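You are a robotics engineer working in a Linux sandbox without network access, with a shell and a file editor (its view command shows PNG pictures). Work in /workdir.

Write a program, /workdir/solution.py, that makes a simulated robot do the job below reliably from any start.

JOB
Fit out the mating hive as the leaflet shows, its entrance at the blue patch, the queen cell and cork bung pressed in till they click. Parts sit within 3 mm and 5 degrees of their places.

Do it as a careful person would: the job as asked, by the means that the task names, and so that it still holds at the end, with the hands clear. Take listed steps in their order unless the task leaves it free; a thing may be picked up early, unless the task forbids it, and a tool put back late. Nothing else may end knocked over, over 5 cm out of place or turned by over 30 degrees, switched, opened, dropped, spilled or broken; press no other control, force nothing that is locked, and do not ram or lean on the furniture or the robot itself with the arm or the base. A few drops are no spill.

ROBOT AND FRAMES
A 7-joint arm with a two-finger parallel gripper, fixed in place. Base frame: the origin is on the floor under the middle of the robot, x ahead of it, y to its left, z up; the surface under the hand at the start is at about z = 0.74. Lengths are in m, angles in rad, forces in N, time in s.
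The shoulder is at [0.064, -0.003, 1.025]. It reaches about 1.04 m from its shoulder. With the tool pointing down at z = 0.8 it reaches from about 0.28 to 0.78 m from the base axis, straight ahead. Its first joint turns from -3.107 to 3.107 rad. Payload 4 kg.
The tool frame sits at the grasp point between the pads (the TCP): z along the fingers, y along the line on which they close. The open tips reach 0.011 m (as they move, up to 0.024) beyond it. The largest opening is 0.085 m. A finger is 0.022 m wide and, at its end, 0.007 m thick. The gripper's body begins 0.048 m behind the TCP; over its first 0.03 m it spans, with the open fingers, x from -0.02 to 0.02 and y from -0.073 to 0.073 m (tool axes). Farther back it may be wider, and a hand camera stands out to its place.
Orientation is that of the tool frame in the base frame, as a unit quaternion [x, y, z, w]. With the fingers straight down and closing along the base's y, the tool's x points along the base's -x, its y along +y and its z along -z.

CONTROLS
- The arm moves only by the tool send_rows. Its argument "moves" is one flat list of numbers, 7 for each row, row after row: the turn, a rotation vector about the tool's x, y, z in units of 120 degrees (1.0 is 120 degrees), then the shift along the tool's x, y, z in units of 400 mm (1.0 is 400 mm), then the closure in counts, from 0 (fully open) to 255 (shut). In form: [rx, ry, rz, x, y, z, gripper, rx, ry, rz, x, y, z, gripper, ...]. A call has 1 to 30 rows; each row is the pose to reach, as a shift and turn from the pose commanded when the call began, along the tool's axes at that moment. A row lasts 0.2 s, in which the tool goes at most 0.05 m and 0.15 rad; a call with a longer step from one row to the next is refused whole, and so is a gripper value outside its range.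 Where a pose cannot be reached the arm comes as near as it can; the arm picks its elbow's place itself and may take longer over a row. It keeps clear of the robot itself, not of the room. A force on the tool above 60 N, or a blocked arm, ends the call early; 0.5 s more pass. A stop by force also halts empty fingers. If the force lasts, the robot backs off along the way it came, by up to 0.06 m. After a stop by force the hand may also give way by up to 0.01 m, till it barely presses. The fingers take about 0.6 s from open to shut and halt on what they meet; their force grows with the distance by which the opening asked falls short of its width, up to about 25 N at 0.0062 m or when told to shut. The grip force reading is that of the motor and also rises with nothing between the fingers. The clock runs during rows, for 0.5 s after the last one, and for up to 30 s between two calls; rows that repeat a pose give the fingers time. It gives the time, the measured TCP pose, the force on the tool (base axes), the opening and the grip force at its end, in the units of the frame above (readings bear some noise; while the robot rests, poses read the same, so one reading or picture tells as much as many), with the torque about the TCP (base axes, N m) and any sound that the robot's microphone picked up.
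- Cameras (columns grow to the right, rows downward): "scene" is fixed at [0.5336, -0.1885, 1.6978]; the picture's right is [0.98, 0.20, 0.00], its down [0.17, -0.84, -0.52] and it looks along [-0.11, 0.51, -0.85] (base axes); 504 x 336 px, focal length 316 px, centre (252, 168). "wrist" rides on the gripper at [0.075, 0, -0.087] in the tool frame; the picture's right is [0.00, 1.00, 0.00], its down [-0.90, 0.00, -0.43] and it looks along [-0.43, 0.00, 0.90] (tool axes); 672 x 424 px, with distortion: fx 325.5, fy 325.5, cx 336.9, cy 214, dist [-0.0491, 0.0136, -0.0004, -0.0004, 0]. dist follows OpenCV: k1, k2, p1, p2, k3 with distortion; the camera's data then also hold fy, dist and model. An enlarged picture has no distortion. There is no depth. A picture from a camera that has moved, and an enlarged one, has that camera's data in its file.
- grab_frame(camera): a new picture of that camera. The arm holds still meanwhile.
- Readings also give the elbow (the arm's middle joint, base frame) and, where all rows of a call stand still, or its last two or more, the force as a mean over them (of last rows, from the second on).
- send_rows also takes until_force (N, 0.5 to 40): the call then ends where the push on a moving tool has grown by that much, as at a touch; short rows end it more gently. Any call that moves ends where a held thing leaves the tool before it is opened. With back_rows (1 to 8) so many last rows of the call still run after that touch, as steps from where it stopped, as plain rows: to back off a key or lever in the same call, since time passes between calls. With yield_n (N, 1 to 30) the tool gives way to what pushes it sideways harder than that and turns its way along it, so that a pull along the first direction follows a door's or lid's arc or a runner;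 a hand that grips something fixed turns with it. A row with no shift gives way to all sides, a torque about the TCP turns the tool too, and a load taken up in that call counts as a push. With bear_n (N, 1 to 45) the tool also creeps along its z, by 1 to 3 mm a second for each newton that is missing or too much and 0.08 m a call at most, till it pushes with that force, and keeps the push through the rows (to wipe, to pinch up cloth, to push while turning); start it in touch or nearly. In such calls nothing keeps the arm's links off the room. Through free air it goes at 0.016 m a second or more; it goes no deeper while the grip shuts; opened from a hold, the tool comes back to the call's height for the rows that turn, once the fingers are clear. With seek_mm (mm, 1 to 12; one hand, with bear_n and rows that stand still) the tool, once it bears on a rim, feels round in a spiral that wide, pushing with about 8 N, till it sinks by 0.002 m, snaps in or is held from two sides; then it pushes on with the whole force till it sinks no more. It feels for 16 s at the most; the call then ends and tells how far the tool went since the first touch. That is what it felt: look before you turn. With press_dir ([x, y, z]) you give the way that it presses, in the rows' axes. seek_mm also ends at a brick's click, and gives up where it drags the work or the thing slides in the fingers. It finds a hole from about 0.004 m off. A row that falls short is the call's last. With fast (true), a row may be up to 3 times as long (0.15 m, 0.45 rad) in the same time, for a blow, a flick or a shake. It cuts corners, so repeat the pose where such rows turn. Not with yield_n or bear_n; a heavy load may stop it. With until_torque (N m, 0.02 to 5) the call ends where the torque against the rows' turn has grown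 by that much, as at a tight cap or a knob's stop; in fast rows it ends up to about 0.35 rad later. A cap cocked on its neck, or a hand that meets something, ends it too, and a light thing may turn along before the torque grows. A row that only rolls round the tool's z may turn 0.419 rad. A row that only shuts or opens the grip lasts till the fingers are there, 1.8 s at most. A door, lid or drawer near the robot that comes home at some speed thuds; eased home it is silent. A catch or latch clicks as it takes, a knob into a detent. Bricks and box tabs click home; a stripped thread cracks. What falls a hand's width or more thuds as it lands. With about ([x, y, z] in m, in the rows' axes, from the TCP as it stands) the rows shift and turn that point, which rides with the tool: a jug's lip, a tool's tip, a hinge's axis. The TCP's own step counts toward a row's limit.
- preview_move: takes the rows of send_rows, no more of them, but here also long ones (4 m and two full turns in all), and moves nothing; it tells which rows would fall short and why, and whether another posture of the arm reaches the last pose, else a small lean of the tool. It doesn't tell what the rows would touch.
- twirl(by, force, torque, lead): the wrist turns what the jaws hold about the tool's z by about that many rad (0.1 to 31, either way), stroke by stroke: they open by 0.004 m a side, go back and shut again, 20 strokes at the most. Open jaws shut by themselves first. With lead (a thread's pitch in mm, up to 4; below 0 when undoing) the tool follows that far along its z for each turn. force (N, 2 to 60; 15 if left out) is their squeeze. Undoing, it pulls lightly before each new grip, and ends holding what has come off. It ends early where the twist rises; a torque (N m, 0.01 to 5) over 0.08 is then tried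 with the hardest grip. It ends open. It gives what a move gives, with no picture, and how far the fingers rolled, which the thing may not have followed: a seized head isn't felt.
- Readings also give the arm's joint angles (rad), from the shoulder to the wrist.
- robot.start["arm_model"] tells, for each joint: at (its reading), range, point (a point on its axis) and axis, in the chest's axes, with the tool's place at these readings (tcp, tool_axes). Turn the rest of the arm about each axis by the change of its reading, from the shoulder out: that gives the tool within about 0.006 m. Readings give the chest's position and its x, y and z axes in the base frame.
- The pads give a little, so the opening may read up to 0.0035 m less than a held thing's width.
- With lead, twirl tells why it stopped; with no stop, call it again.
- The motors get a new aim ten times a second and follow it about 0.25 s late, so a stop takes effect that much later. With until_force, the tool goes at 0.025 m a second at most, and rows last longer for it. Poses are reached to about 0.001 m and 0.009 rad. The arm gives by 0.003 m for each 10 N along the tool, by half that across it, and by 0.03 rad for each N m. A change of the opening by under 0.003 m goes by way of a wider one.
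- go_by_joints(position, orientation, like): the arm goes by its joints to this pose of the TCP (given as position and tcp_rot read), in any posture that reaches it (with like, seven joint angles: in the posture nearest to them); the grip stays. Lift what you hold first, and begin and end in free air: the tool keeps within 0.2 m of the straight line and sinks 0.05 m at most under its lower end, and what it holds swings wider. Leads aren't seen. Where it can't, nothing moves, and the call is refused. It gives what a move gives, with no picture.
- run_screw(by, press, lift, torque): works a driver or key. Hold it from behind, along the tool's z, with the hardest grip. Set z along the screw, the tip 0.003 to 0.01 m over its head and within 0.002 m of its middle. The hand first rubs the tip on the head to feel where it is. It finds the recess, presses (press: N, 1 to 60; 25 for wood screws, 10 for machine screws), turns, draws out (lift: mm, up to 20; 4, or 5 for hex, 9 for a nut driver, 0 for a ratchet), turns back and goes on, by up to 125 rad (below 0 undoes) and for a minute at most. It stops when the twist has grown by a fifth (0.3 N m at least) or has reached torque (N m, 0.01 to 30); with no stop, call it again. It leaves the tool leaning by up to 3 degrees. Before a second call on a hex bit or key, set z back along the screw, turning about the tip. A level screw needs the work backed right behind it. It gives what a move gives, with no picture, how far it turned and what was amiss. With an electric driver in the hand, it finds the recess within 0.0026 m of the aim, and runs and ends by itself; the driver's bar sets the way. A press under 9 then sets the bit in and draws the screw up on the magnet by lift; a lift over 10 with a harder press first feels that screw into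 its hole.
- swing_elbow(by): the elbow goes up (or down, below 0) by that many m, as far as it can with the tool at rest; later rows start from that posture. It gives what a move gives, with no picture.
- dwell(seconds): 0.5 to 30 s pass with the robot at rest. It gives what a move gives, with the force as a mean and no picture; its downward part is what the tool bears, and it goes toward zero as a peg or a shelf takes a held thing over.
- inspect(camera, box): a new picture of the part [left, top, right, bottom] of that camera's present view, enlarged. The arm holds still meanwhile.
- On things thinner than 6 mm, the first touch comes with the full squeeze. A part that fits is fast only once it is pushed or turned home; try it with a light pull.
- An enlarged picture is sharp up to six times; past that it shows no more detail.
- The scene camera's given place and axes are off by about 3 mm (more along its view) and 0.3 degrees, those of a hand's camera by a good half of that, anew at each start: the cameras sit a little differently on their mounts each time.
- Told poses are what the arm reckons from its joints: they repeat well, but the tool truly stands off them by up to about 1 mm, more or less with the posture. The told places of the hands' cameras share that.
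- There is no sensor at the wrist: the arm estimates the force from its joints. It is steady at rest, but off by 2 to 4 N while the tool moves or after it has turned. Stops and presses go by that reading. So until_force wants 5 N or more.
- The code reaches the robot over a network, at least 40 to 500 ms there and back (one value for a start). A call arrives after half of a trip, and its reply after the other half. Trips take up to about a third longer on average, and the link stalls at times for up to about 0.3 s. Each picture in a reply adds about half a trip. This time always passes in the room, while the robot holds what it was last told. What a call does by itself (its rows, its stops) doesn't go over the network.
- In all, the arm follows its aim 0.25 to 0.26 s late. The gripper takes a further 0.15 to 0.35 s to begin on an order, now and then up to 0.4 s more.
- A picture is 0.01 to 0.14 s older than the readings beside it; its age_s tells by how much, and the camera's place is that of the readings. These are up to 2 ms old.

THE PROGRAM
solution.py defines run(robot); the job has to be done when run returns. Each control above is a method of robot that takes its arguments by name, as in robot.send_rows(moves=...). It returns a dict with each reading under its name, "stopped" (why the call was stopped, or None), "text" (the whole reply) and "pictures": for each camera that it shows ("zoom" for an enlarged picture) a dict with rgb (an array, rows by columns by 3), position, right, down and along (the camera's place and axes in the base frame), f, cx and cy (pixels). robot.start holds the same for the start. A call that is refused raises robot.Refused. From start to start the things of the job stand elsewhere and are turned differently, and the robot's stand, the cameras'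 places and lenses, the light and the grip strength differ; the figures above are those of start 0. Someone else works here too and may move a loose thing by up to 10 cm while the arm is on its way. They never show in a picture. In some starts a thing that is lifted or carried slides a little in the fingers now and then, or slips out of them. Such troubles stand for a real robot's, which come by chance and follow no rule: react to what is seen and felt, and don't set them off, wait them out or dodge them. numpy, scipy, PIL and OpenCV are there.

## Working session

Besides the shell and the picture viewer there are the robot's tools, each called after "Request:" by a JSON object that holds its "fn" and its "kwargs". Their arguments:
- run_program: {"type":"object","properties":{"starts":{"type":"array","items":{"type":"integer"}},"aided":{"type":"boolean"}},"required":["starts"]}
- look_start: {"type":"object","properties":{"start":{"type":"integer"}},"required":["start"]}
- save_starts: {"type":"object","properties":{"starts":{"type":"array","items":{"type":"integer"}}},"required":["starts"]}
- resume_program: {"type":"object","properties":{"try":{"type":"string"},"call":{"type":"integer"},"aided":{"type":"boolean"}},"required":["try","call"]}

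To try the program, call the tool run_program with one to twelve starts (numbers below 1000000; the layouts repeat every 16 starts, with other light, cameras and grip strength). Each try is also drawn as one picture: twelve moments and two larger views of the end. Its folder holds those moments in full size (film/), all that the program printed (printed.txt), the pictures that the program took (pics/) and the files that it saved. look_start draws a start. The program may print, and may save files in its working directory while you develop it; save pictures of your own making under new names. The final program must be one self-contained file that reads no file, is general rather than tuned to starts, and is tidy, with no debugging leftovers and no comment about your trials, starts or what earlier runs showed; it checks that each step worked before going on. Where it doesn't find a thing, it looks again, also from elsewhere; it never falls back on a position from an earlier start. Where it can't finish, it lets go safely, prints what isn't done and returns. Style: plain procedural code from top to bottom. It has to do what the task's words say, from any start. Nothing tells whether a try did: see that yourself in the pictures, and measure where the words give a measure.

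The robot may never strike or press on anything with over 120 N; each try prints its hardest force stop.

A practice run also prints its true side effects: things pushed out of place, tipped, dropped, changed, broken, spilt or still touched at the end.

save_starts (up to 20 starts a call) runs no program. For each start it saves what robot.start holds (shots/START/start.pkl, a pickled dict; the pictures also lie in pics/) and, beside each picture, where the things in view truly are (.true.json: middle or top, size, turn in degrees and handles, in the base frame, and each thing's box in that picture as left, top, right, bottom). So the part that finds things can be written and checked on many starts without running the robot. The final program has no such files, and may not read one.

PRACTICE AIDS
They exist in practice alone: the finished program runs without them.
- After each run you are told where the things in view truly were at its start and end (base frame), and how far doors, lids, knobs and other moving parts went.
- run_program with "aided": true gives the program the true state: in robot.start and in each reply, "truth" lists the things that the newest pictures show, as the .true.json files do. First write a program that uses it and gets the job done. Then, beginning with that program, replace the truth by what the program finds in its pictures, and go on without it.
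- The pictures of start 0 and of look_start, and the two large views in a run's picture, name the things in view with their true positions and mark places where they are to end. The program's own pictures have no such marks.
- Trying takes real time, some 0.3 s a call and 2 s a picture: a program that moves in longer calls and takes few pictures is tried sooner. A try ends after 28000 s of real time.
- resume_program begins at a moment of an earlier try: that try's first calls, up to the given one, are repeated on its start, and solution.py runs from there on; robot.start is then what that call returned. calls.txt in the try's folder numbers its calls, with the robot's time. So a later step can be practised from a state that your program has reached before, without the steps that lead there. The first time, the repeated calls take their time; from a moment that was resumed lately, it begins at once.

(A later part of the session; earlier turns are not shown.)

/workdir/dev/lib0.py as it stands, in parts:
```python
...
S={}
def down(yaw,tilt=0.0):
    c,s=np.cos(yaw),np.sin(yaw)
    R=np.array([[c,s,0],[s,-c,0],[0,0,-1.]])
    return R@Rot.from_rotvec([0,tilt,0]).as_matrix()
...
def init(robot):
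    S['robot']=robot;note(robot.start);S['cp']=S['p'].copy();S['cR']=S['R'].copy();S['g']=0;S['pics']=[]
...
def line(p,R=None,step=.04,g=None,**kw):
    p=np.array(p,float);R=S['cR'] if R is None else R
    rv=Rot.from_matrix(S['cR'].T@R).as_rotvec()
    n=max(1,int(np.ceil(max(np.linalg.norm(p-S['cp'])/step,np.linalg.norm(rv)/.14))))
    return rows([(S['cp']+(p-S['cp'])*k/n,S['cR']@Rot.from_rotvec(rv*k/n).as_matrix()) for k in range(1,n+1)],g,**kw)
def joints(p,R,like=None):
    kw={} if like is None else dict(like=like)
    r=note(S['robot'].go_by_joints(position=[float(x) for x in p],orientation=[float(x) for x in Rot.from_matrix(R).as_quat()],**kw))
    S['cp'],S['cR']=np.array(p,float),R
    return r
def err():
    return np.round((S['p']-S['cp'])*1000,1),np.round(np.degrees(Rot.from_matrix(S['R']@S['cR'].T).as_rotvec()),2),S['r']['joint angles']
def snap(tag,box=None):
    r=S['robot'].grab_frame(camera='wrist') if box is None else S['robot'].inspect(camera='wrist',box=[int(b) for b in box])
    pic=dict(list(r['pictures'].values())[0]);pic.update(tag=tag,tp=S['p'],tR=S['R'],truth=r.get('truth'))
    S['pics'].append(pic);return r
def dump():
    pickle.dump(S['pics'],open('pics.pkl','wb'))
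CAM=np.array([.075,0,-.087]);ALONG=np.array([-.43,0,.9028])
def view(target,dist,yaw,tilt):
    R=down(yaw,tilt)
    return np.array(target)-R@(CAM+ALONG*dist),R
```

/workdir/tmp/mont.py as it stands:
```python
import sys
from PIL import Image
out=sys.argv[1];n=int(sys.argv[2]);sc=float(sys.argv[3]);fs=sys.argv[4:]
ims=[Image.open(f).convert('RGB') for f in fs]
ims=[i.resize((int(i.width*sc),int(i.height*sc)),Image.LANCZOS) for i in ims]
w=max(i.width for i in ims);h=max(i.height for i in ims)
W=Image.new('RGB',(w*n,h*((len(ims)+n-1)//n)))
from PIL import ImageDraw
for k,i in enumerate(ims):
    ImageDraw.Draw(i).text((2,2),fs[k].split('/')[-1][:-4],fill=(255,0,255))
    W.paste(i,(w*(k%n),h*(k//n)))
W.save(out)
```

Request:
{"fn": "run_program", "kwargs": {"starts": [0], "aided": true}}

```text
start 0: the program ran to its end; ended at 27 s after 27 calls; force stops 0; side effects: none; picture: runs/004_start0/film.png
truly, at the start (base frame, m): hive body middle [0.164, 0.793, 0.79], turned 131.0 degrees; floor grille middle [0.201, 0.41, 0.748], turned -50.0 degrees; feeder tub middle [0.41, 0.248, 0.786], turned -43.0 degrees; comb frame middle [0.58, 0.346, 0.788], turned -45.0 degrees; fondant block middle [0.341, 0.273, 0.78], turned -47.0 degrees; comb frame middle [0.608, 0.318, 0.788], turned -45.0 degrees; comb frame middle [0.636, 0.29, 0.788], turned -45.0 degrees; comb frame middle [0.665, 0.262, 0.788], turned -45.0 degrees; entrance gate middle [0.269, 0.332, 0.771], turned -45.0 degrees; comb frame middle [0.693, 0.233, 0.788], turned -45.0 degrees; crown board middle [0.551, 0.117, 0.753], turned -43.0 degrees; hive roof middle [0.051, 0.634, 0.769], turned -45.0 degrees; queen excluder middle [0.726, 0.2, 0.796], turned -45.0 degrees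; queen cell middle [0.258, 0.463, 0.762], turned 45.0 degrees; cork bung middle [0.334, 0.386, 0.75], turned 36.0 degrees
truly, at the end (base frame, m): hive body middle [0.164, 0.793, 0.79], turned 131.0 degrees; floor grille middle [0.201, 0.41, 0.748], turned -50.0 degrees; feeder tub middle [0.41, 0.248, 0.786], turned -43.0 degrees; comb frame middle [0.58, 0.346, 0.788], turned -45.0 degrees; fondant block middle [0.341, 0.273, 0.78], turned -47.0 degrees; comb frame middle [0.608, 0.318, 0.788], turned -45.0 degrees; comb frame middle [0.636, 0.29, 0.788], turned -45.0 degrees; comb frame middle [0.665, 0.262, 0.788], turned -45.0 degrees; entrance gate middle [0.269, 0.332, 0.771], turned -45.0 degrees; comb frame middle [0.693, 0.233, 0.788], turned -45.0 degrees; crown board middle [0.551, 0.117, 0.753], turned -43.0 degrees; hive roof middle [0.051, 0.634, 0.769], turned -45.0 degrees; queen excluder middle [0.726, 0.2, 0.796], turned -45.0 degrees; queen cell middle [0.258, 0.463, 0.762], turned 45.0 degrees; cork bung middle [0.334, 0.386, 0.75], turned 36.0 degrees
int angles: [0.278, 0.644, -1.087, 1.702, 1.002, 0.881, -0.942]
elbow: [0.301, 0.0599, 1.3649]
chest position: [0.0, -0.0001, 1.0247]
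chest axes: [[1.0, 0.0, 0.0], [0.0, 1.0, 0.0], [0.0, 0.0, 1.0]] dict_keys(['stopped', 'text', 'clock', 'position', 'tcp_rot', 'wrist_force', 'torque', 'opening', 'grip_force', 'joint angles', 'elbow', 'chest position', 'chest axes', 'truth', 'pictures']) (array([-0.3,  0.3,  0.1]), array([-0.11, -0.27,  0.29]), [0.278, 0.644, -1.087, 1.702, 1.002, 0.881, -0.942])
taken dict_keys(['stopped', 'text', 'taken', 'truth', 'pictures'])
1.96 times; it has an f, cx and cy of its own {'position': array([0.4247, 0.4682, 1.081 ]), 'right': array([ 0.7099, -0.7043,  0.006 ]), 'down': array([-7.043e-01, -7.099e-01, -7.000e-04]), 'along': array([ 0.0048, -0.0038, -1.    ]), 'f': 637.4, 'cx': 337.5, 'cy': 214.9, 'age_s': 0.023, 'rgb': (422, 672, 3)}
rack (array([ 0.3,  0.2, -0. ]), array([0.18, 0.24, 0.26]), [-0.293, 0.874, -1.271, 1.395, 0.902, 1.021, -0.185])
clock: 12.1
position: [0.633, 0.2511, 0.9892]
tcp_rot: [0.901, 0.375, 0.202, -0.087]
wrist_force: [-2.4, 2.5, 3.4]
torque: [-0.55, -0.34, -0.22]
opening: 0.0851
grip_force: 0.2
joint angles: [-0.293, 0.874, -1.271, 1.395, 0.902, 1.021, -0.185]
elbow: [0.363, -0.102, 1.299]
joints allow a turn about the tool's z of: [4.014, -3.316]
chest position: [0.0, -0.0001, 1.0247]
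chest axes: [[1.0, -0.0001, 0.0], [0.0001, 1.0, 0.0], [0.0, 0.0, 1.0]] dict_keys(['stopped', 'text', 'clock', 'position', 'tcp_rot', 'wrist_force', 'torque', 'opening', 'grip_force', 'joint angles', 'elbow', "joints allow a turn about the tool's z of", 'chest position', 'chest axes', 'truth', 'pictures']) dict_keys([])
crown (array([-0.3, -0. ,  0.5]), array([-0.02, -0.36,  0.07]), [-0.899, 0.759, -1.55, 1.817, 0.806, 0.932, -0.054])
tub (array([-0.1, -0.2,  0.1]), array([-0.12, -0.13,  0.05]), [-0.681, 0.342, -1.587, 2.215, 0.709, 0.578, -0.576])
gate (array([-0.1,  0.1,  0.3]), array([-0.12, -0.13,  0.05]), [-0.155, 0.143, -1.408, 2.262, 0.674, 0.541, -0.967])
cell (array([-0.4,  0.7, -0.2]), array([-0.27, -0.06,  0.03]), [0.386, 0.398, -1.056, 2.014, 0.932, 0.74, -1.211])
grille (array([ 0.4, -0.9, -0.3]), array([-0.03, -0.33,  0.03]), [0.651, 0.332, -1.028, 2.155, 0.997, 0.747, -1.564])
roof (array([-0.4, -0. , -0.2]), array([-0.22, -0.17,  0.02]), [1.365, 0.744, -0.894, 1.244, 1.014, 1.361, -1.51])
body (array([-12.2, -13. ,  -1.2]), array([ 0.21,  0.13, -6.56]), [1.276, 1.204, -1.328, 0.035, 0.96, 1.642, 0.852])
```

```bash
cd /workdir; ls runs/004_start0 runs/004_start0/pics | head -30; python3 tmp/mont.py tmp/a.png 3 1 runs/004_start0/pics/*zoom*.png
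```

```text
runs/004_start0:
calls.txt
film
film.png
pics
pics.pkl
printed.txt
solution.py

runs/004_start0/pics:
000_scene.json
000_scene.png
000_wrist.json
000_wrist.png
003_wrist.json
003_wrist.png
004_zoom.json
004_zoom.png
006_wrist.json
006_wrist.png
007_zoom.json
007_zoom.png
009_wrist.json
009_wrist.png
010_zoom.json
010_zoom.png
013_wrist.json
013_wrist.png
014_zoom.json
014_zoom.png
```

View /workdir/tmp/a.png

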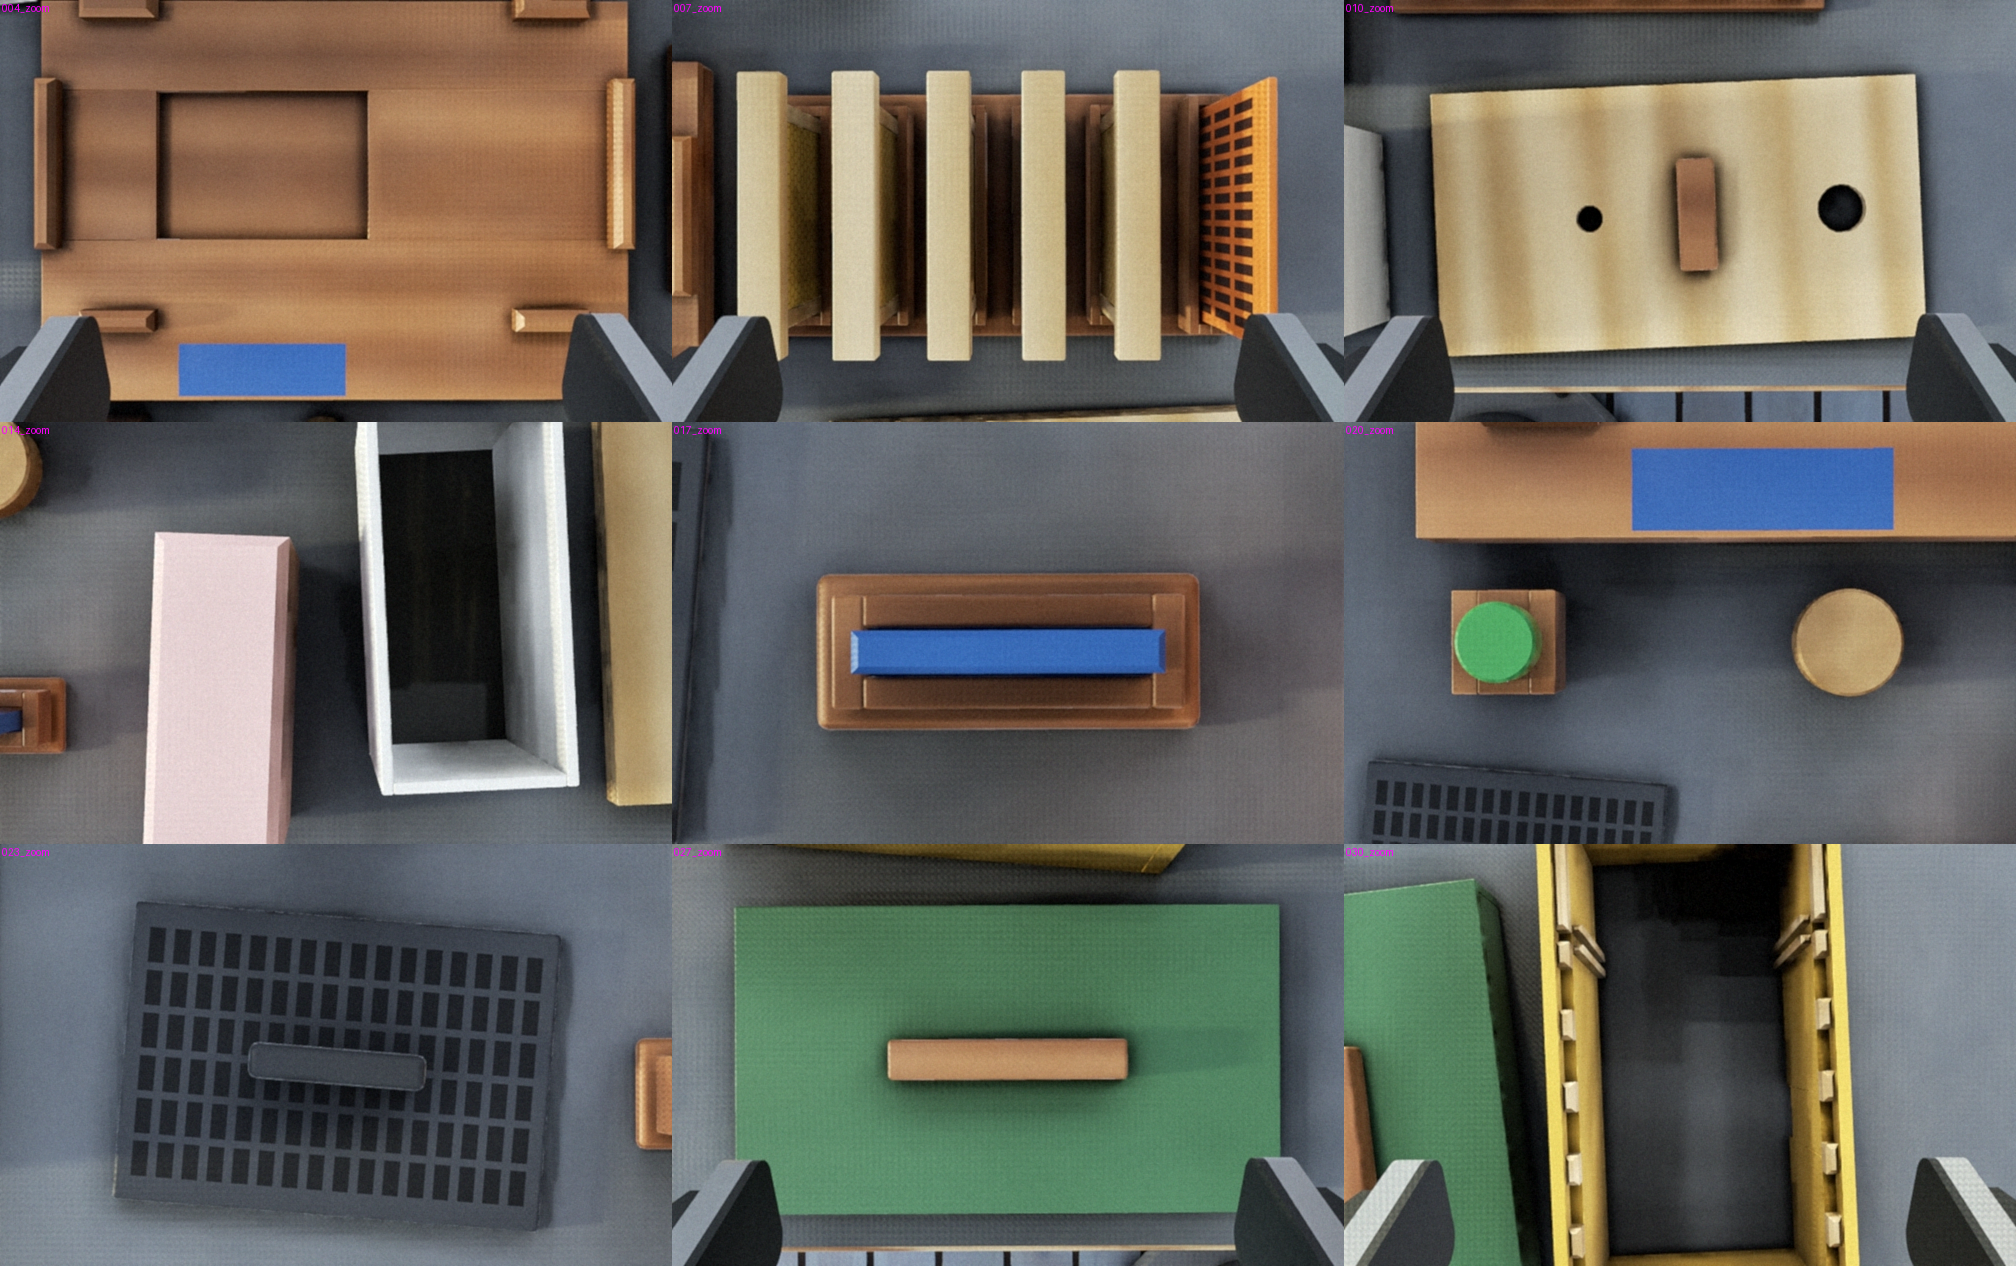

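```bash
cd /workdir; cat > dev/e2.py <<'E'
def run(robot):
    init(robot)
    a=np.radians(-90);U=np.array([np.cos(a),np.sin(a),0]);V=np.array([-np.sin(a),np.cos(a),0])
    T=lambda u,v,z:u*U+v*V+[0,0,z]
    def zoom(tag,t,size):
        c=S['R'].T@(t-S['p'])-CAM
        d=c@ALONG;x=337+325.5*c[1]/d;y=214+325.5*(c@[-.9028,0,-.43])/d
        w=max(size/d*325.5/2,56);h=w*424/672
        x=np.clip(x,w,672-w);y=np.clip(y,h,424-h)
        snap(tag,[x-w,y-h,x+w,y+h])
    def go(t,d,yaw,tilt):
        p,R=view(t,d,np.radians(yaw),tilt)
        try:
            if S['cp'][2]<1.05: line([S['cp'][0],S['cp'][1],1.06])
            joints([p[0],p[1],max(p[2],1.06)],R,like=[-np.arctan2(p[1],p[0]),.4,0,1.3,0,1.3,0]);line(p,R);print(np.round(p,3),err());return True
        except robot.Refused as e: print('refused',e);return False
    B=T(-.32,.532,.8)
    for k,(yaw,tilt) in enumerate([(0,.444),(170,-.3),(0,-.1),(90,-.1),(-90,-.1)]):
        if go(B,.33,yaw,tilt):
            zoom(f'body{k}',B,.36)
            if k<3:
                zoom(f'body{k}a',T(-.32-.065,.532,.81),.22);zoom(f'body{k}b',T(-.32+.065,.532,.81),.22)
            if k in(1,3,4): zoom(f'ent{k}',T(-.32-.035,.532-.078,.76),.11)
    F=T(-.03,.485,.76)
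    for k,(yaw,tilt) in enumerate([(0,.444),(170,-.2),(90,-.2),(-90,-.2)]):
        if go(F,.38,yaw,tilt):
            zoom(f'floor{k}',F,.42)
            if k==2: zoom('rackside',T(.165,.505,.79),.18)
    C=T(-.08,.34,.76)
    for k,(yaw,tilt) in enumerate([(0,-.45),(80,-.45)]):
        if go(C,.3,yaw,tilt):
            zoom(f'cell{k}',T(-.06,.363,.757),.08);zoom(f'holder{k}',T(-.145,.36,.757),.08);zoom(f'gate{k}',T(-.045,.275,.77),.12);zoom(f'grille{k}',T(-.168,.285,.75),.13)
            zoom(f'tub{k}',T(.07,.32,.79),.24);zoom(f'roof{k}',T(-.399,.338,.77),.3) if k==0 else 0
    dump()
E
cat dev/lib0.py dev/e2.py > solution.py
cat > tmp/pm.py <<'E'
import sys,pickle,re,numpy as np
from PIL import Image,ImageDraw
P=pickle.load(open(sys.argv[1]+'/pics.pkl','rb'));n=int(sys.argv[3]) if len(sys.argv)>3 else 3
P=[p for p in P if re.match(sys.argv[2],p['tag'])]
W=Image.new('RGB',(672*n,424*((len(P)+n-1)//n)))
for k,p in enumerate(P):
    i=Image.fromarray(p['rgb']);ImageDraw.Draw(i).text((2,2),p['tag'],fill=(255,0,255));W.paste(i,(672*(k%n),424*(k//n)))
W.save('tmp/a.png')
E
```

```text
(no output)
```

Request:
{"fn": "run_program", "kwargs": {"starts": [2], "aided": true}}

```text
start 2: the program ran to its end; ended at 97 s after 57 calls; force stops 0; side effects: none; picture: runs/005_start2/film.png
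truly, at the start (base frame, m): hive body middle [0.532, 0.32, 0.79], turned -87.0 degrees; floor grille middle [0.285, 0.168, 0.748], turned -100.0 degrees; feeder tub middle [0.303, -0.105, 0.786], turned 91.0 degrees; comb frame middle [0.505, -0.165, 0.788], turned -90.0 degrees; fondant block middle [0.333, -0.034, 0.78], turned -84.0 degrees; comb frame middle [0.505, -0.205, 0.788], turned -90.0 degrees; comb frame middle [0.505, -0.245, 0.788], turned -90.0 degrees; comb frame middle [0.505, -0.285, 0.788], turned -90.0 degrees; entrance gate middle [0.275, 0.045, 0.771], turned -90.0 degrees; comb frame middle [0.505, -0.325, 0.788], turned -90.0 degrees; crown board middle [0.346, -0.312, 0.753], turned -88.0 degrees; hive roof middle [0.338, 0.399, 0.769], turned -89.0 degrees; queen excluder middle [0.505, -0.372, 0.796], turned -90.0 degrees; queen cell middle [0.363, 0.07, 0.759], turned -57.0 degrees; cork bung middle [0.366, 0.039, 0.75], turned -8.0 degrees; leaflet middle [0.78, 0.011, 0.873], turned -106.0 degrees
truly, at the end (base frame, m): hive body middle [0.532, 0.32, 0.79], turned -87.0 degrees; floor grille middle [0.285, 0.168, 0.748], turned -100.0 degrees; feeder tub middle [0.303, -0.105, 0.786], turned 91.0 degrees; comb frame middle [0.505, -0.165, 0.788], turned -90.0 degrees; fondant block middle [0.333, -0.034, 0.78], turned -84.0 degrees; comb frame middle [0.505, -0.205, 0.788], turned -90.0 degrees; comb frame middle [0.505, -0.245, 0.788], turned -90.0 degrees; comb frame middle [0.505, -0.285, 0.788], turned -90.0 degrees; entrance gate middle [0.275, 0.045, 0.771], turned -90.0 degrees; comb frame middle [0.505, -0.325, 0.788], turned -90.0 degrees; crown board middle [0.346, -0.312, 0.753], turned -88.0 degrees; hive roof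 middle [0.338, 0.399, 0.769], turned -89.0 degrees; queen excluder middle [0.505, -0.372, 0.796], turned -90.0 degrees; queen cell middle [0.363, 0.07, 0.759], turned -57.0 degrees; cork bung middle [0.366, 0.039, 0.75], turned -8.0 degrees
[0.502 0.32  1.019] (array([-0.3,  0.3, -0.7]), array([ 0.  , -0.21,  0.  ]), [0.529, 0.405, -0.396, 1.576, 0.607, 0.972, -1.169])
[0.408 0.342 0.982] (array([-0.1, -0.4,  0.3]), array([ 0.02, -0.13, -0.2 ]), [0.206, 0.777, -1.356, 1.613, 1.063, 1.473, 1.272])
refused it found no way there; nothing moved
[0.532 0.408 1.003] (array([-0.7,  0.4,  0.7]), array([-0.1 ,  0.16, -0.09]), [0.679, 0.923, -0.269, 0.567, 0.283, 1.742, 0.756])
[0.532 0.232 1.003] (array([ 0.3,  0.2, -0.5]), array([-0.22,  0.16,  0.01]), [0.831, 0.592, 0.761, 1.321, -0.501, 1.379, -1.635])
[0.455 0.03  1.029] (array([0.2, 0.4, 0.4]), array([ 0.05, -0.1 , -0.22]), [-0.382, -0.038, -0.471, 2.054, 0.038, 0.679, -0.12])
[0.35  0.054 0.993] (array([-0.5,  0.1, -0.3]), array([-0.04,  0.05,  0.08]), [1.871, -0.503, 1.114, 2.178, 0.674, 1.164, 1.92])
[0.485 0.168 0.993] (array([-0.6, -0.6, -0.2]), array([-0.06,  0.16, -0.02]), [0.024, 0.581, -0.787, 1.433, 0.548, 1.45, 0.705])
[ 0.485 -0.108  0.993] (array([-0.6, -0.2,  0.2]), array([0.15, 0.23, 0.1 ]), [0.152, 0.482, 0.819, 1.56, -0.513, 1.4, -0.812])
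[0.469 0.08  0.902] (array([ 0. , -0.4,  0.1]), array([0.03, 0.09, 0.11]), [0.068, 0.731, -0.134, 1.374, 0.009, 1.485, -0.19])
[0.362 0.207 0.902] (array([-0.2,  0.3, -0.4]), array([-0.24, -0.02,  0.02]), [0.374, 0.686, -0.693, 1.665, 0.576, 1.428, 0.126])
```

```bash
cd /workdir; python3 tmp/pm.py runs/005_start2 'body|ent'; cp tmp/a.png tmp/b.png;python3 tmp/pm.py runs/005_start2 'floor[123]|rack|cell|holder|gate|grille0|tub0'
```

```text
(no output)
```

View /workdir/tmp/b.png

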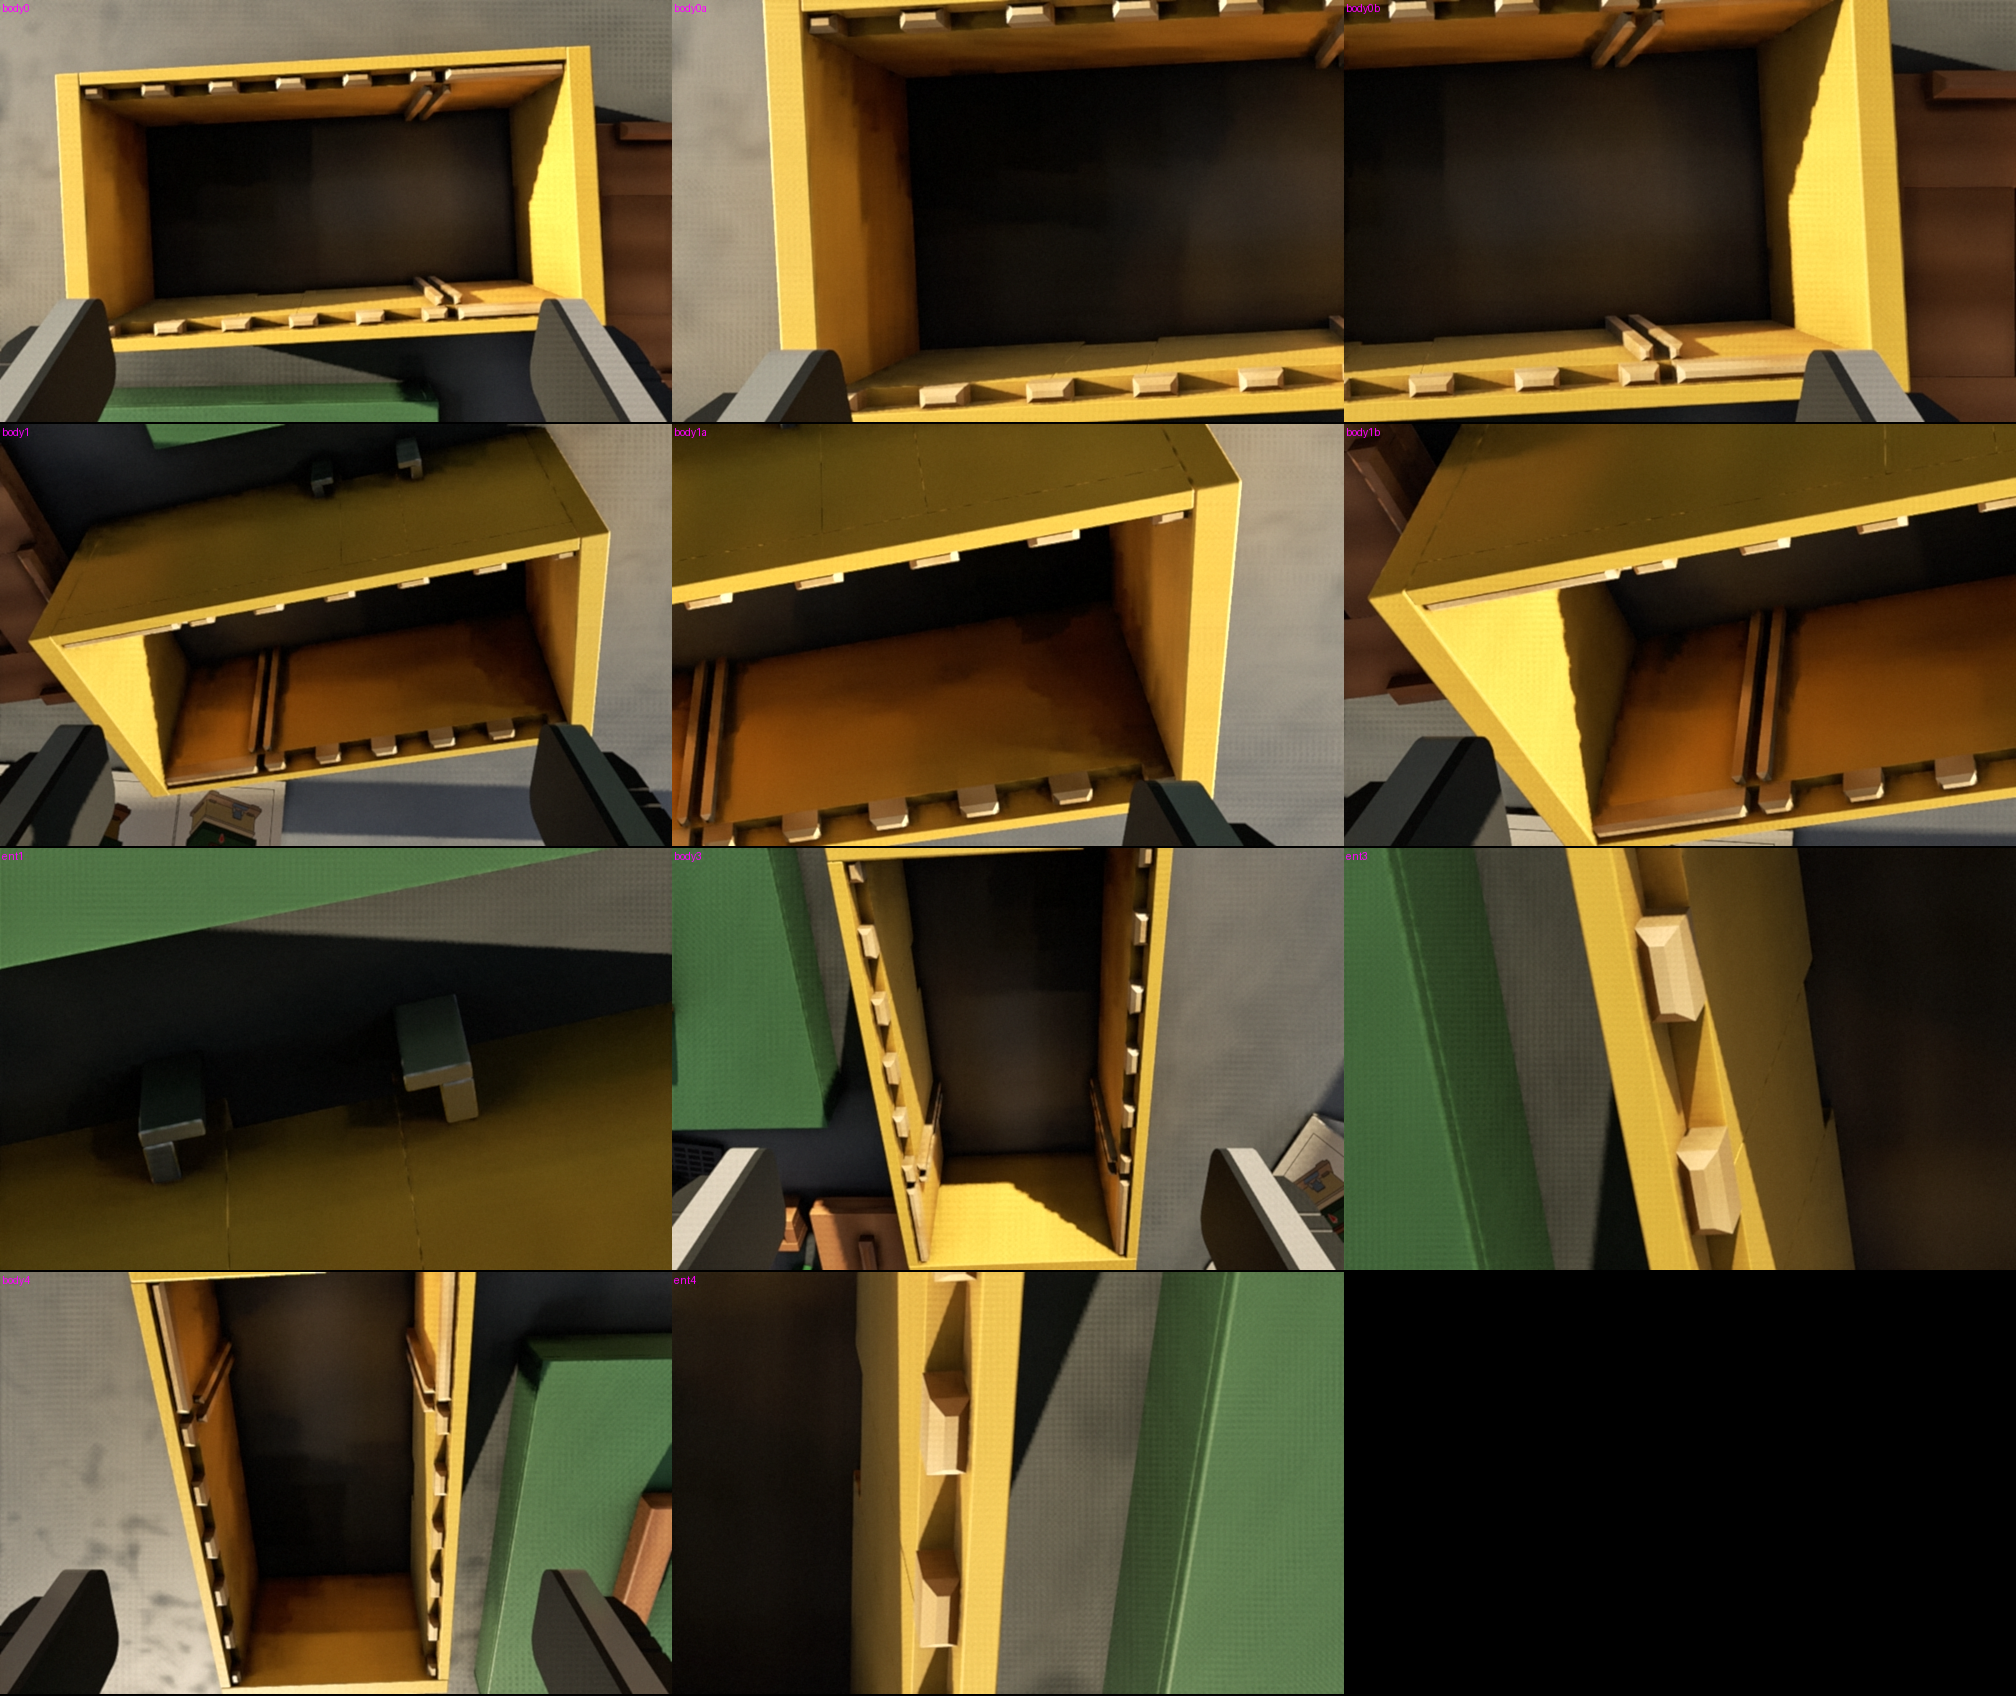

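View /workdir/tmp/a.png

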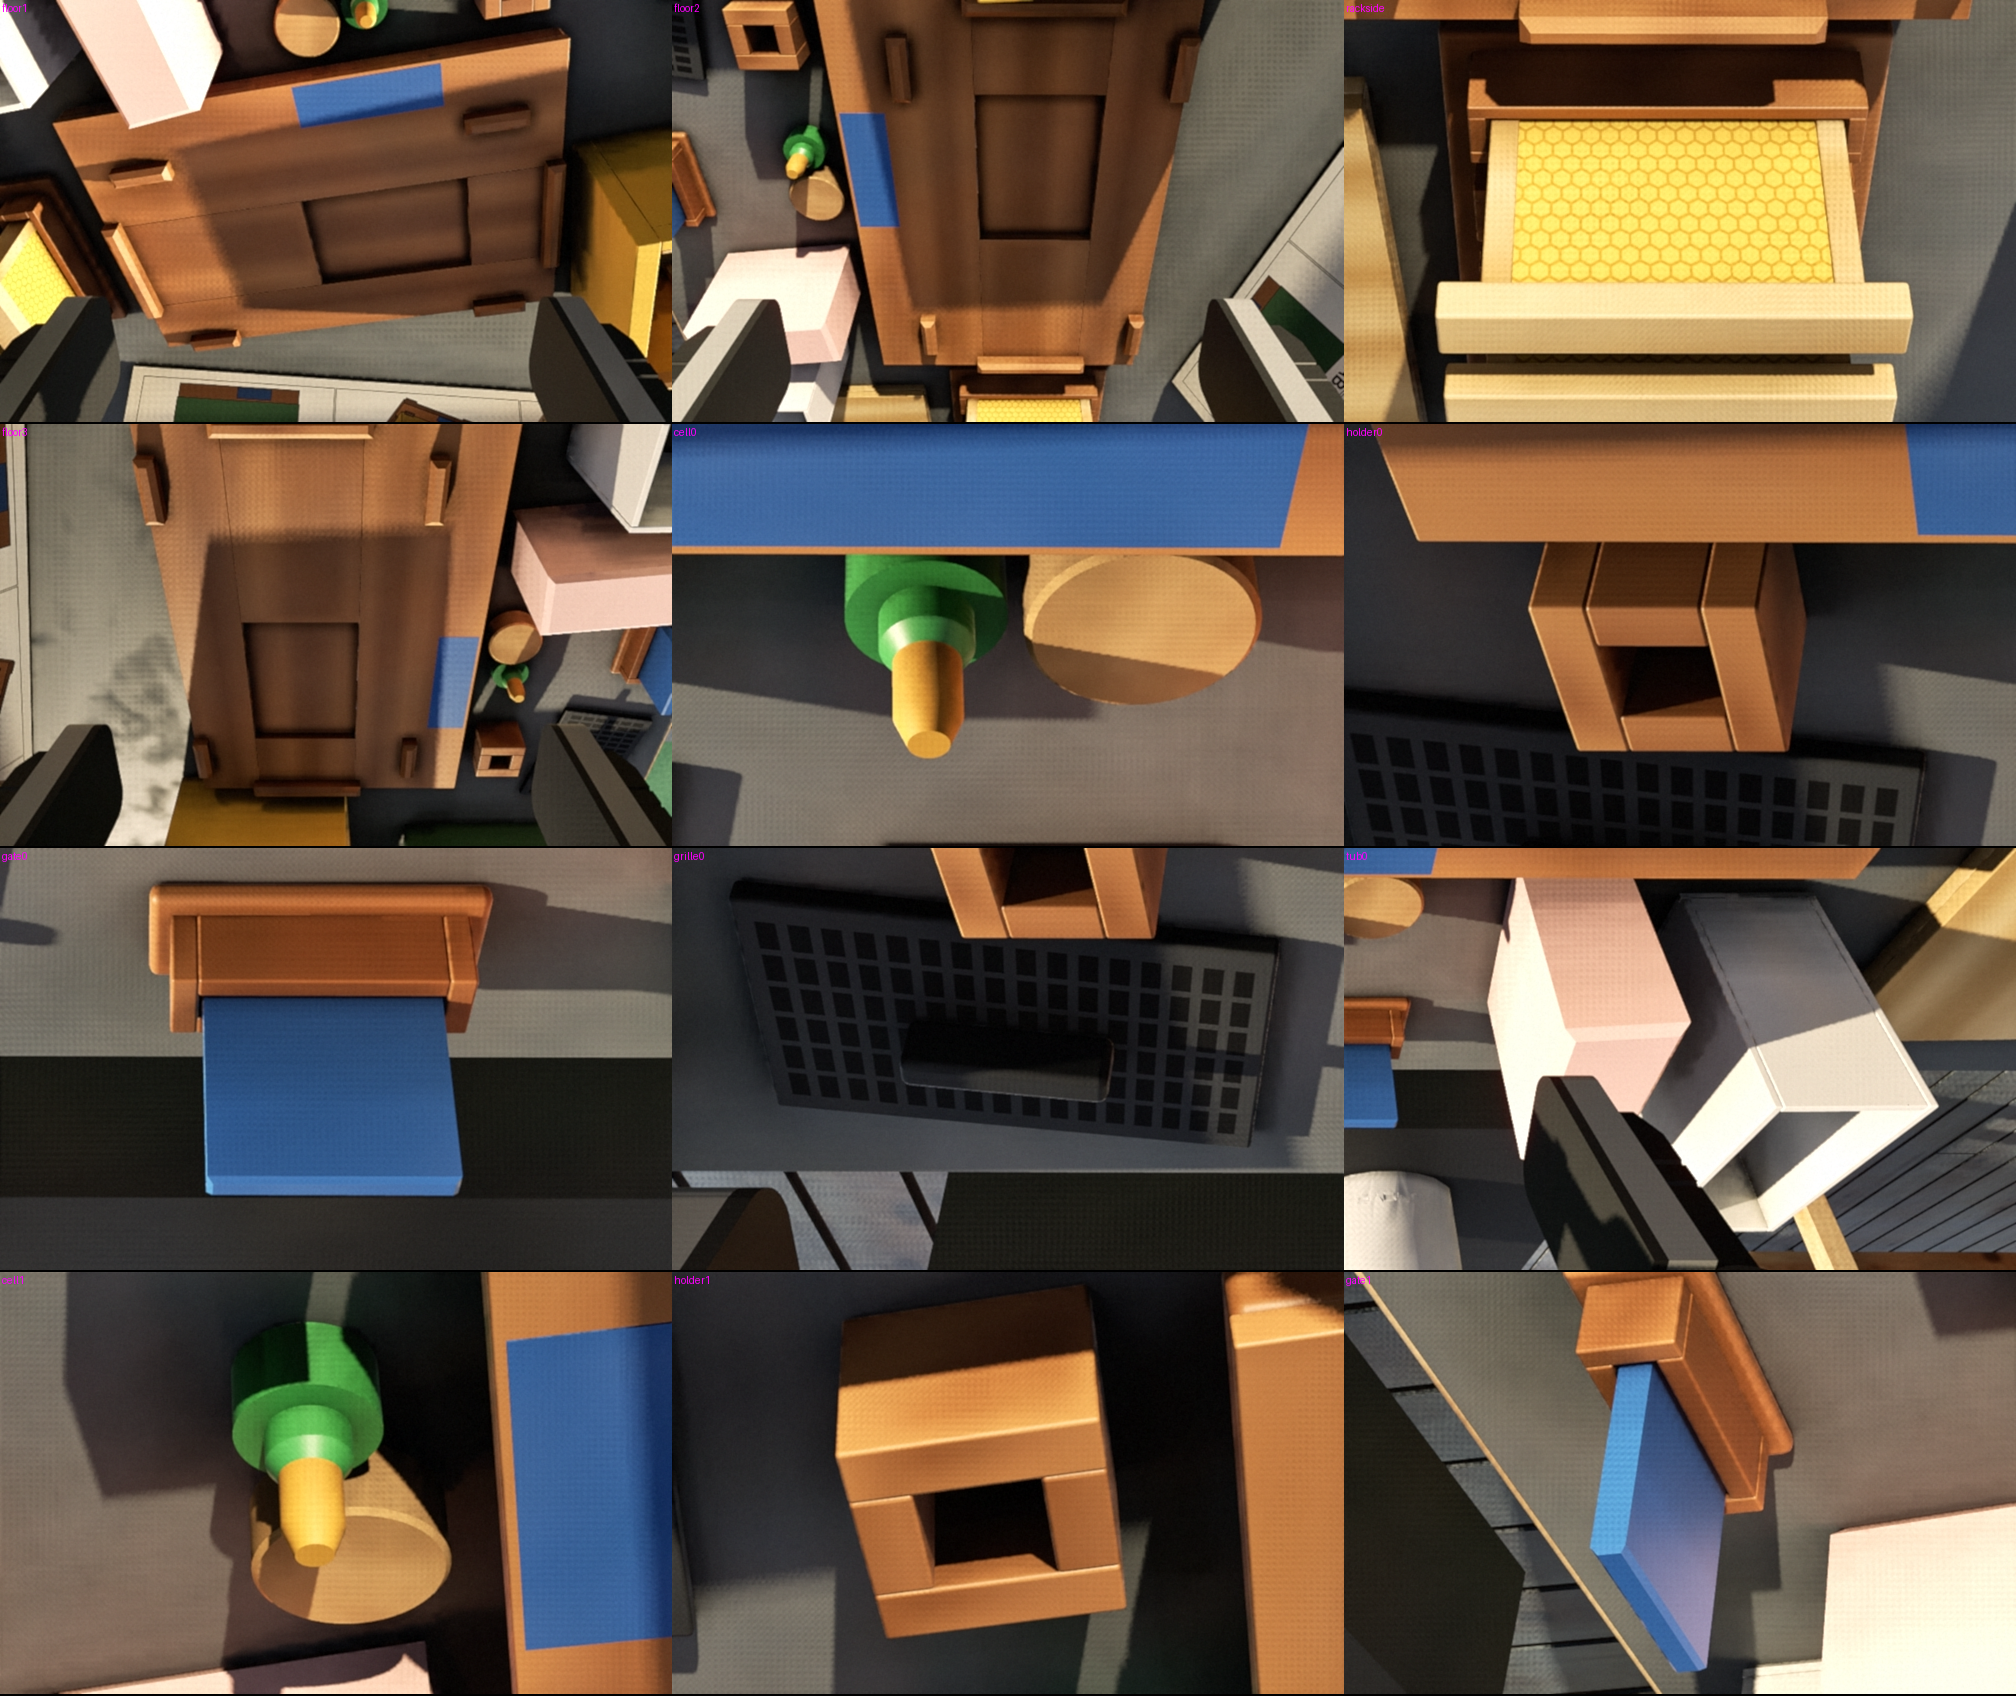

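```bash
cd /workdir
cat > dev/meas.py <<'E'
import numpy as np,pickle,cv2
from scipy.spatial.transform import Rotation as Rot
from scipy.optimize import least_squares
from scipy.ndimage import map_coordinates
def load(run):
    D={}
    for p in pickle.load(open(f'runs/{run}/pics.pkl','rb')):
        rgb=p['rgb']
        if 'dist' in p: rgb=cv2.undistort(rgb,np.array([[p['f'],0,p['cx']],[0,p['f'],p['cy']],[0,0,1]]),np.array(p['dist']))
        D[p['tag']]=dict(rgb=rgb,p=np.array(p['position'])*1000,R=Rot.from_matrix(np.array([p['right'],p['down'],p['along']]).T).as_matrix(),f=p['f'],c=np.array([p['cx'],p['cy']]),tp=p['tp']*1000,tR=p['tR'],tag=p['tag'])
    return D
def cal(v,k):
    w=dict(v);w['p']=v['p']+v['R']@k[:3];w['R']=v['R']@Rot.from_rotvec(np.array(k[3:6])/1000).as_matrix()
    if len(k)>6:w['f']=v['f']*(1+k[6]/1000)
    if len(k)>7:w['c']=v['c']+k[7]
    return w
def proj(v,P):
    c=(P-v['p'])@v['R'];return c[...,:2]/c[...,2:]*v['f']+v['c']
def ray(v,px):
    d=v['R']@np.r_[(np.array(px)-v['c'])/v['f'],1];return d/np.linalg.norm(d)
def tri(*obs):
    A=np.zeros((3,3));b=np.zeros(3)
    for v,px in obs:
        d=ray(v,px);M=np.eye(3)-np.outer(d,d);A+=M;b+=M@v['p']
    return np.linalg.solve(A,b)
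def pose(x,y,z,yaw):
    T=np.eye(4);T[:3,:3]=Rot.from_euler('z',yaw,degrees=True).as_matrix();T[:3,3]=x,y,z;return T
def ap(T,P): return np.asarray(P,float)@T[:3,:3].T+T[:3,3]
def hit(v,px,T,axis,val):
    Ti=np.linalg.inv(T);o=ap(Ti,v['p']);d=Ti[:3,:3]@ray(v,px);return np.round(o+d*(val-o[axis])/d[axis],1)
def rect(v,T,z,xr,yr,s=4,axis=2,step=10):
    xs=np.arange(xr[0],xr[1],1/s);ys=np.arange(yr[1],yr[0],-1/s);X,Y=np.meshgrid(xs,ys)
    L=[X,Y];L.insert(axis,X*0+z)
    q=proj(v,ap(T,np.stack(L,-1))).astype(np.float32)
    im=cv2.remap(v['rgb'],q[...,0],q[...,1],cv2.INTER_CUBIC)
    im=((im/255.)**.7*255).astype(np.uint8)
    for x in range(int(np.ceil(xr[0]/step))*step,xr[1],step):
        cv2.putText(im,str(x),(int((x-xr[0])*s)-10,10),0,.35,(0,255,255))
        for y in range(int(np.ceil(yr[0]/step))*step,yr[1],step):
            cv2.circle(im,(int((x-xr[0])*s),int((yr[1]-y)*s)),1,(0,255,255),-1)
            cv2.putText(im,str(y),(0,int((yr[1]-y)*s)+3),0,.35,(0,255,255))
    return im
def save(im,n='tmp/a.png'): cv2.imwrite(n,im[...,::-1])
def mont(ims,n):
    w=max(i.shape[1] for i in ims);h=max(i.shape[0] for i in ims)
    W=np.zeros((h*((len(ims)+n-1)//n),w*n,3),np.uint8)
    for k,i in enumerate(ims): W[h*(k//n):h*(k//n)+i.shape[0],w*(k%n):w*(k%n)+i.shape[1]]=i
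    return W
def rectl(x0,x1,y0,y1,z):
    c=[(x0,y0,z),(x1,y0,z),(x1,y1,z),(x0,y1,z)];return [(c[i],c[(i+1)%4]) for i in range(4)]
def circ(x,y,z,r,n=24):
    c=[(x+r*np.cos(a),y+r*np.sin(a),z) for a in np.arange(n)*2*np.pi/n];return [(c[i],c[(i+1)%n]) for i in range(n)]
def hidden(o,P,boxes,eps=.6):
    h=np.zeros(len(P),bool);d=o-P;d[np.abs(d)<1e-9]=1e-9
    for b in boxes:
        lo=np.array(b[0::2])+eps;hi=np.array(b[1::2])-eps
        t0=(lo-P)/d;t1=(hi-P)/d
        a=np.minimum(t0,t1).max(1);e=np.maximum(t0,t1).min(1)
        h|=(a<e)&(e>0)&(a<1)
    return h
FING=[(-13,13,41,75,-60,13),(-13,13,-75,-41,-60,13)]
def pfit(views,model,par,fixed=(),reach=(3,2,1.2,.8,.6),show=None,gap=3):
    names=[k for k in par if k not in fixed];par=dict(par)
    def K(q): return [q.get(k,0) for k in('tx','ty','tz','wx','wy','wz','df','dc')]
    seg0=np.array(model(par)[0],float);cnt=np.maximum(1,(np.linalg.norm(seg0[:,1]-seg0[:,0],axis=1)/gap).astype(int)).clip(1,25)
    idx=np.repeat(np.arange(len(seg0)),cnt);fr=np.concatenate([(np.arange(n)+.5)/n for n in cnt])[:,None]
    def pts(q):
        s=np.array(model(q)[0],float);T=pose(q['X'],q['Y'],q['Z'],q['A']);d=s[idx,1]-s[idx,0]
        return s[idx,0]+d*fr,d/np.linalg.norm(d,axis=1)[:,None],T
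    p0=dict(par)
    for L in reach:
        P,D,T=pts(par);obs=[]
        for v0 in views:
            v=cal(v0,K(par));W=ap(T,P);q=proj(v,W);t=proj(v,ap(T,P+D*.1))-q;t/=np.linalg.norm(t,axis=1)[:,None];n=t[:,::-1]*[1,-1]
            ok=~hidden(ap(np.linalg.inv(T),v['p']),P,model(par)[1])&~hidden((v['p']-v['tp'])@v['tR'],(W-v['tp'])@v['tR'],FING)&(q>6).all(1)&(q<np.array(v['rgb'].shape[1::-1])-6).all(1)
            sc=v['f']/np.linalg.norm(W-v['p'],axis=1).mean();Lp=max(L*sc,1.5);s=np.arange(-Lp-1,Lp+1.01,.25)
            im=cv2.GaussianBlur(v['rgb'].astype(np.float32),(0,0),.8)
            pr=0
            for a in(-2,-1,0,1,2):
                g=(q[:,None]+n[:,None]*s[None,:,None]+t[:,None]*a).astype(np.float32);pr=pr+cv2.remap(im,g[...,0],g[...,1],cv2.INTER_CUBIC)/5
            G=np.linalg.norm(pr[:,4:]-pr[:,:-4],axis=2);s=s[2:-2];j=G.argmax(1);ok&=(j>0)&(j<len(s)-1)&(G.max(1)>2.5)
            j=j.clip(1,len(s)-2);r=np.arange(len(j));a,b,c=G[r,j-1],G[r,j],G[r,j+1];o=s[j]+.125*(a-c)/(a-2*b+c-1e-6)
            obs.append((v0,ok,q+n*o[:,None],n,sc))
        def res(x):
            q=dict(par);q.update(zip(names,x));P,D,T=pts(q);W=ap(T,P)
            return np.concatenate([((proj(cal(v,K(q)),W[ok])-e[ok])*n[ok]).sum(1)/sc for v,ok,e,n,sc in obs]+[np.array([(q[k]-p0[k])*.02 for k in names])])
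        r=least_squares(res,[par[k] for k in names],loss='cauchy',f_scale=L/4);par.update(zip(names,r.x))
    print('med res mm %.3f n %d'%(np.median(np.abs(r.fun)),len(r.fun)),{k:round(float(v),2) for k,v in par.items() if k in names})
    if show:
        P,D,T=pts(par);ims=[]
        for v,ok,e,n,sc in obs:
            im=((v['rgb']/255.)**.7*255).astype(np.uint8)
            for q in proj(cal(v,K(par)),ap(T,P[ok])): cv2.circle(im,(int(q[0]*16),int(q[1]*16)),14,(0,255,255),-1,cv2.LINE_AA,4)
            ims.append(im)
        save(mont(ims,show))
    return par
E
cat > tmp/t.py <<'E'
import sys;sys.path.insert(0,'dev')
from meas import *
D=load('005_start2');np.set_printoptions(suppress=True,precision=1)
print(tri((D['floor1'],(293,88)),(D['floor2'],(190,226)),(D['floor3'],(479,213))))
print(tri((D['floor1'],(443,105)),(D['floor2'],(213,114)),(D['floor3'],(428,304))))
print(tri((D['floor1'],(301,202)),(D['floor2'],(308,239)),(D['floor3'],(358,199))))
a=rect(D['floor0'],pose(485,30,740,-90),24,(-160,160),(-110,110),4)
b=rect(D['body0'],pose(538,320.3,740,-87),100,(-140,140),(-85,75),4.5)
save(mont([a,b],1)[:1620])
E
python3 tmp/t.py
```

```text
[394.5  25.2 768.3]
[418.9 104.7 768.6]
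[469.8  14.  768.3]
```

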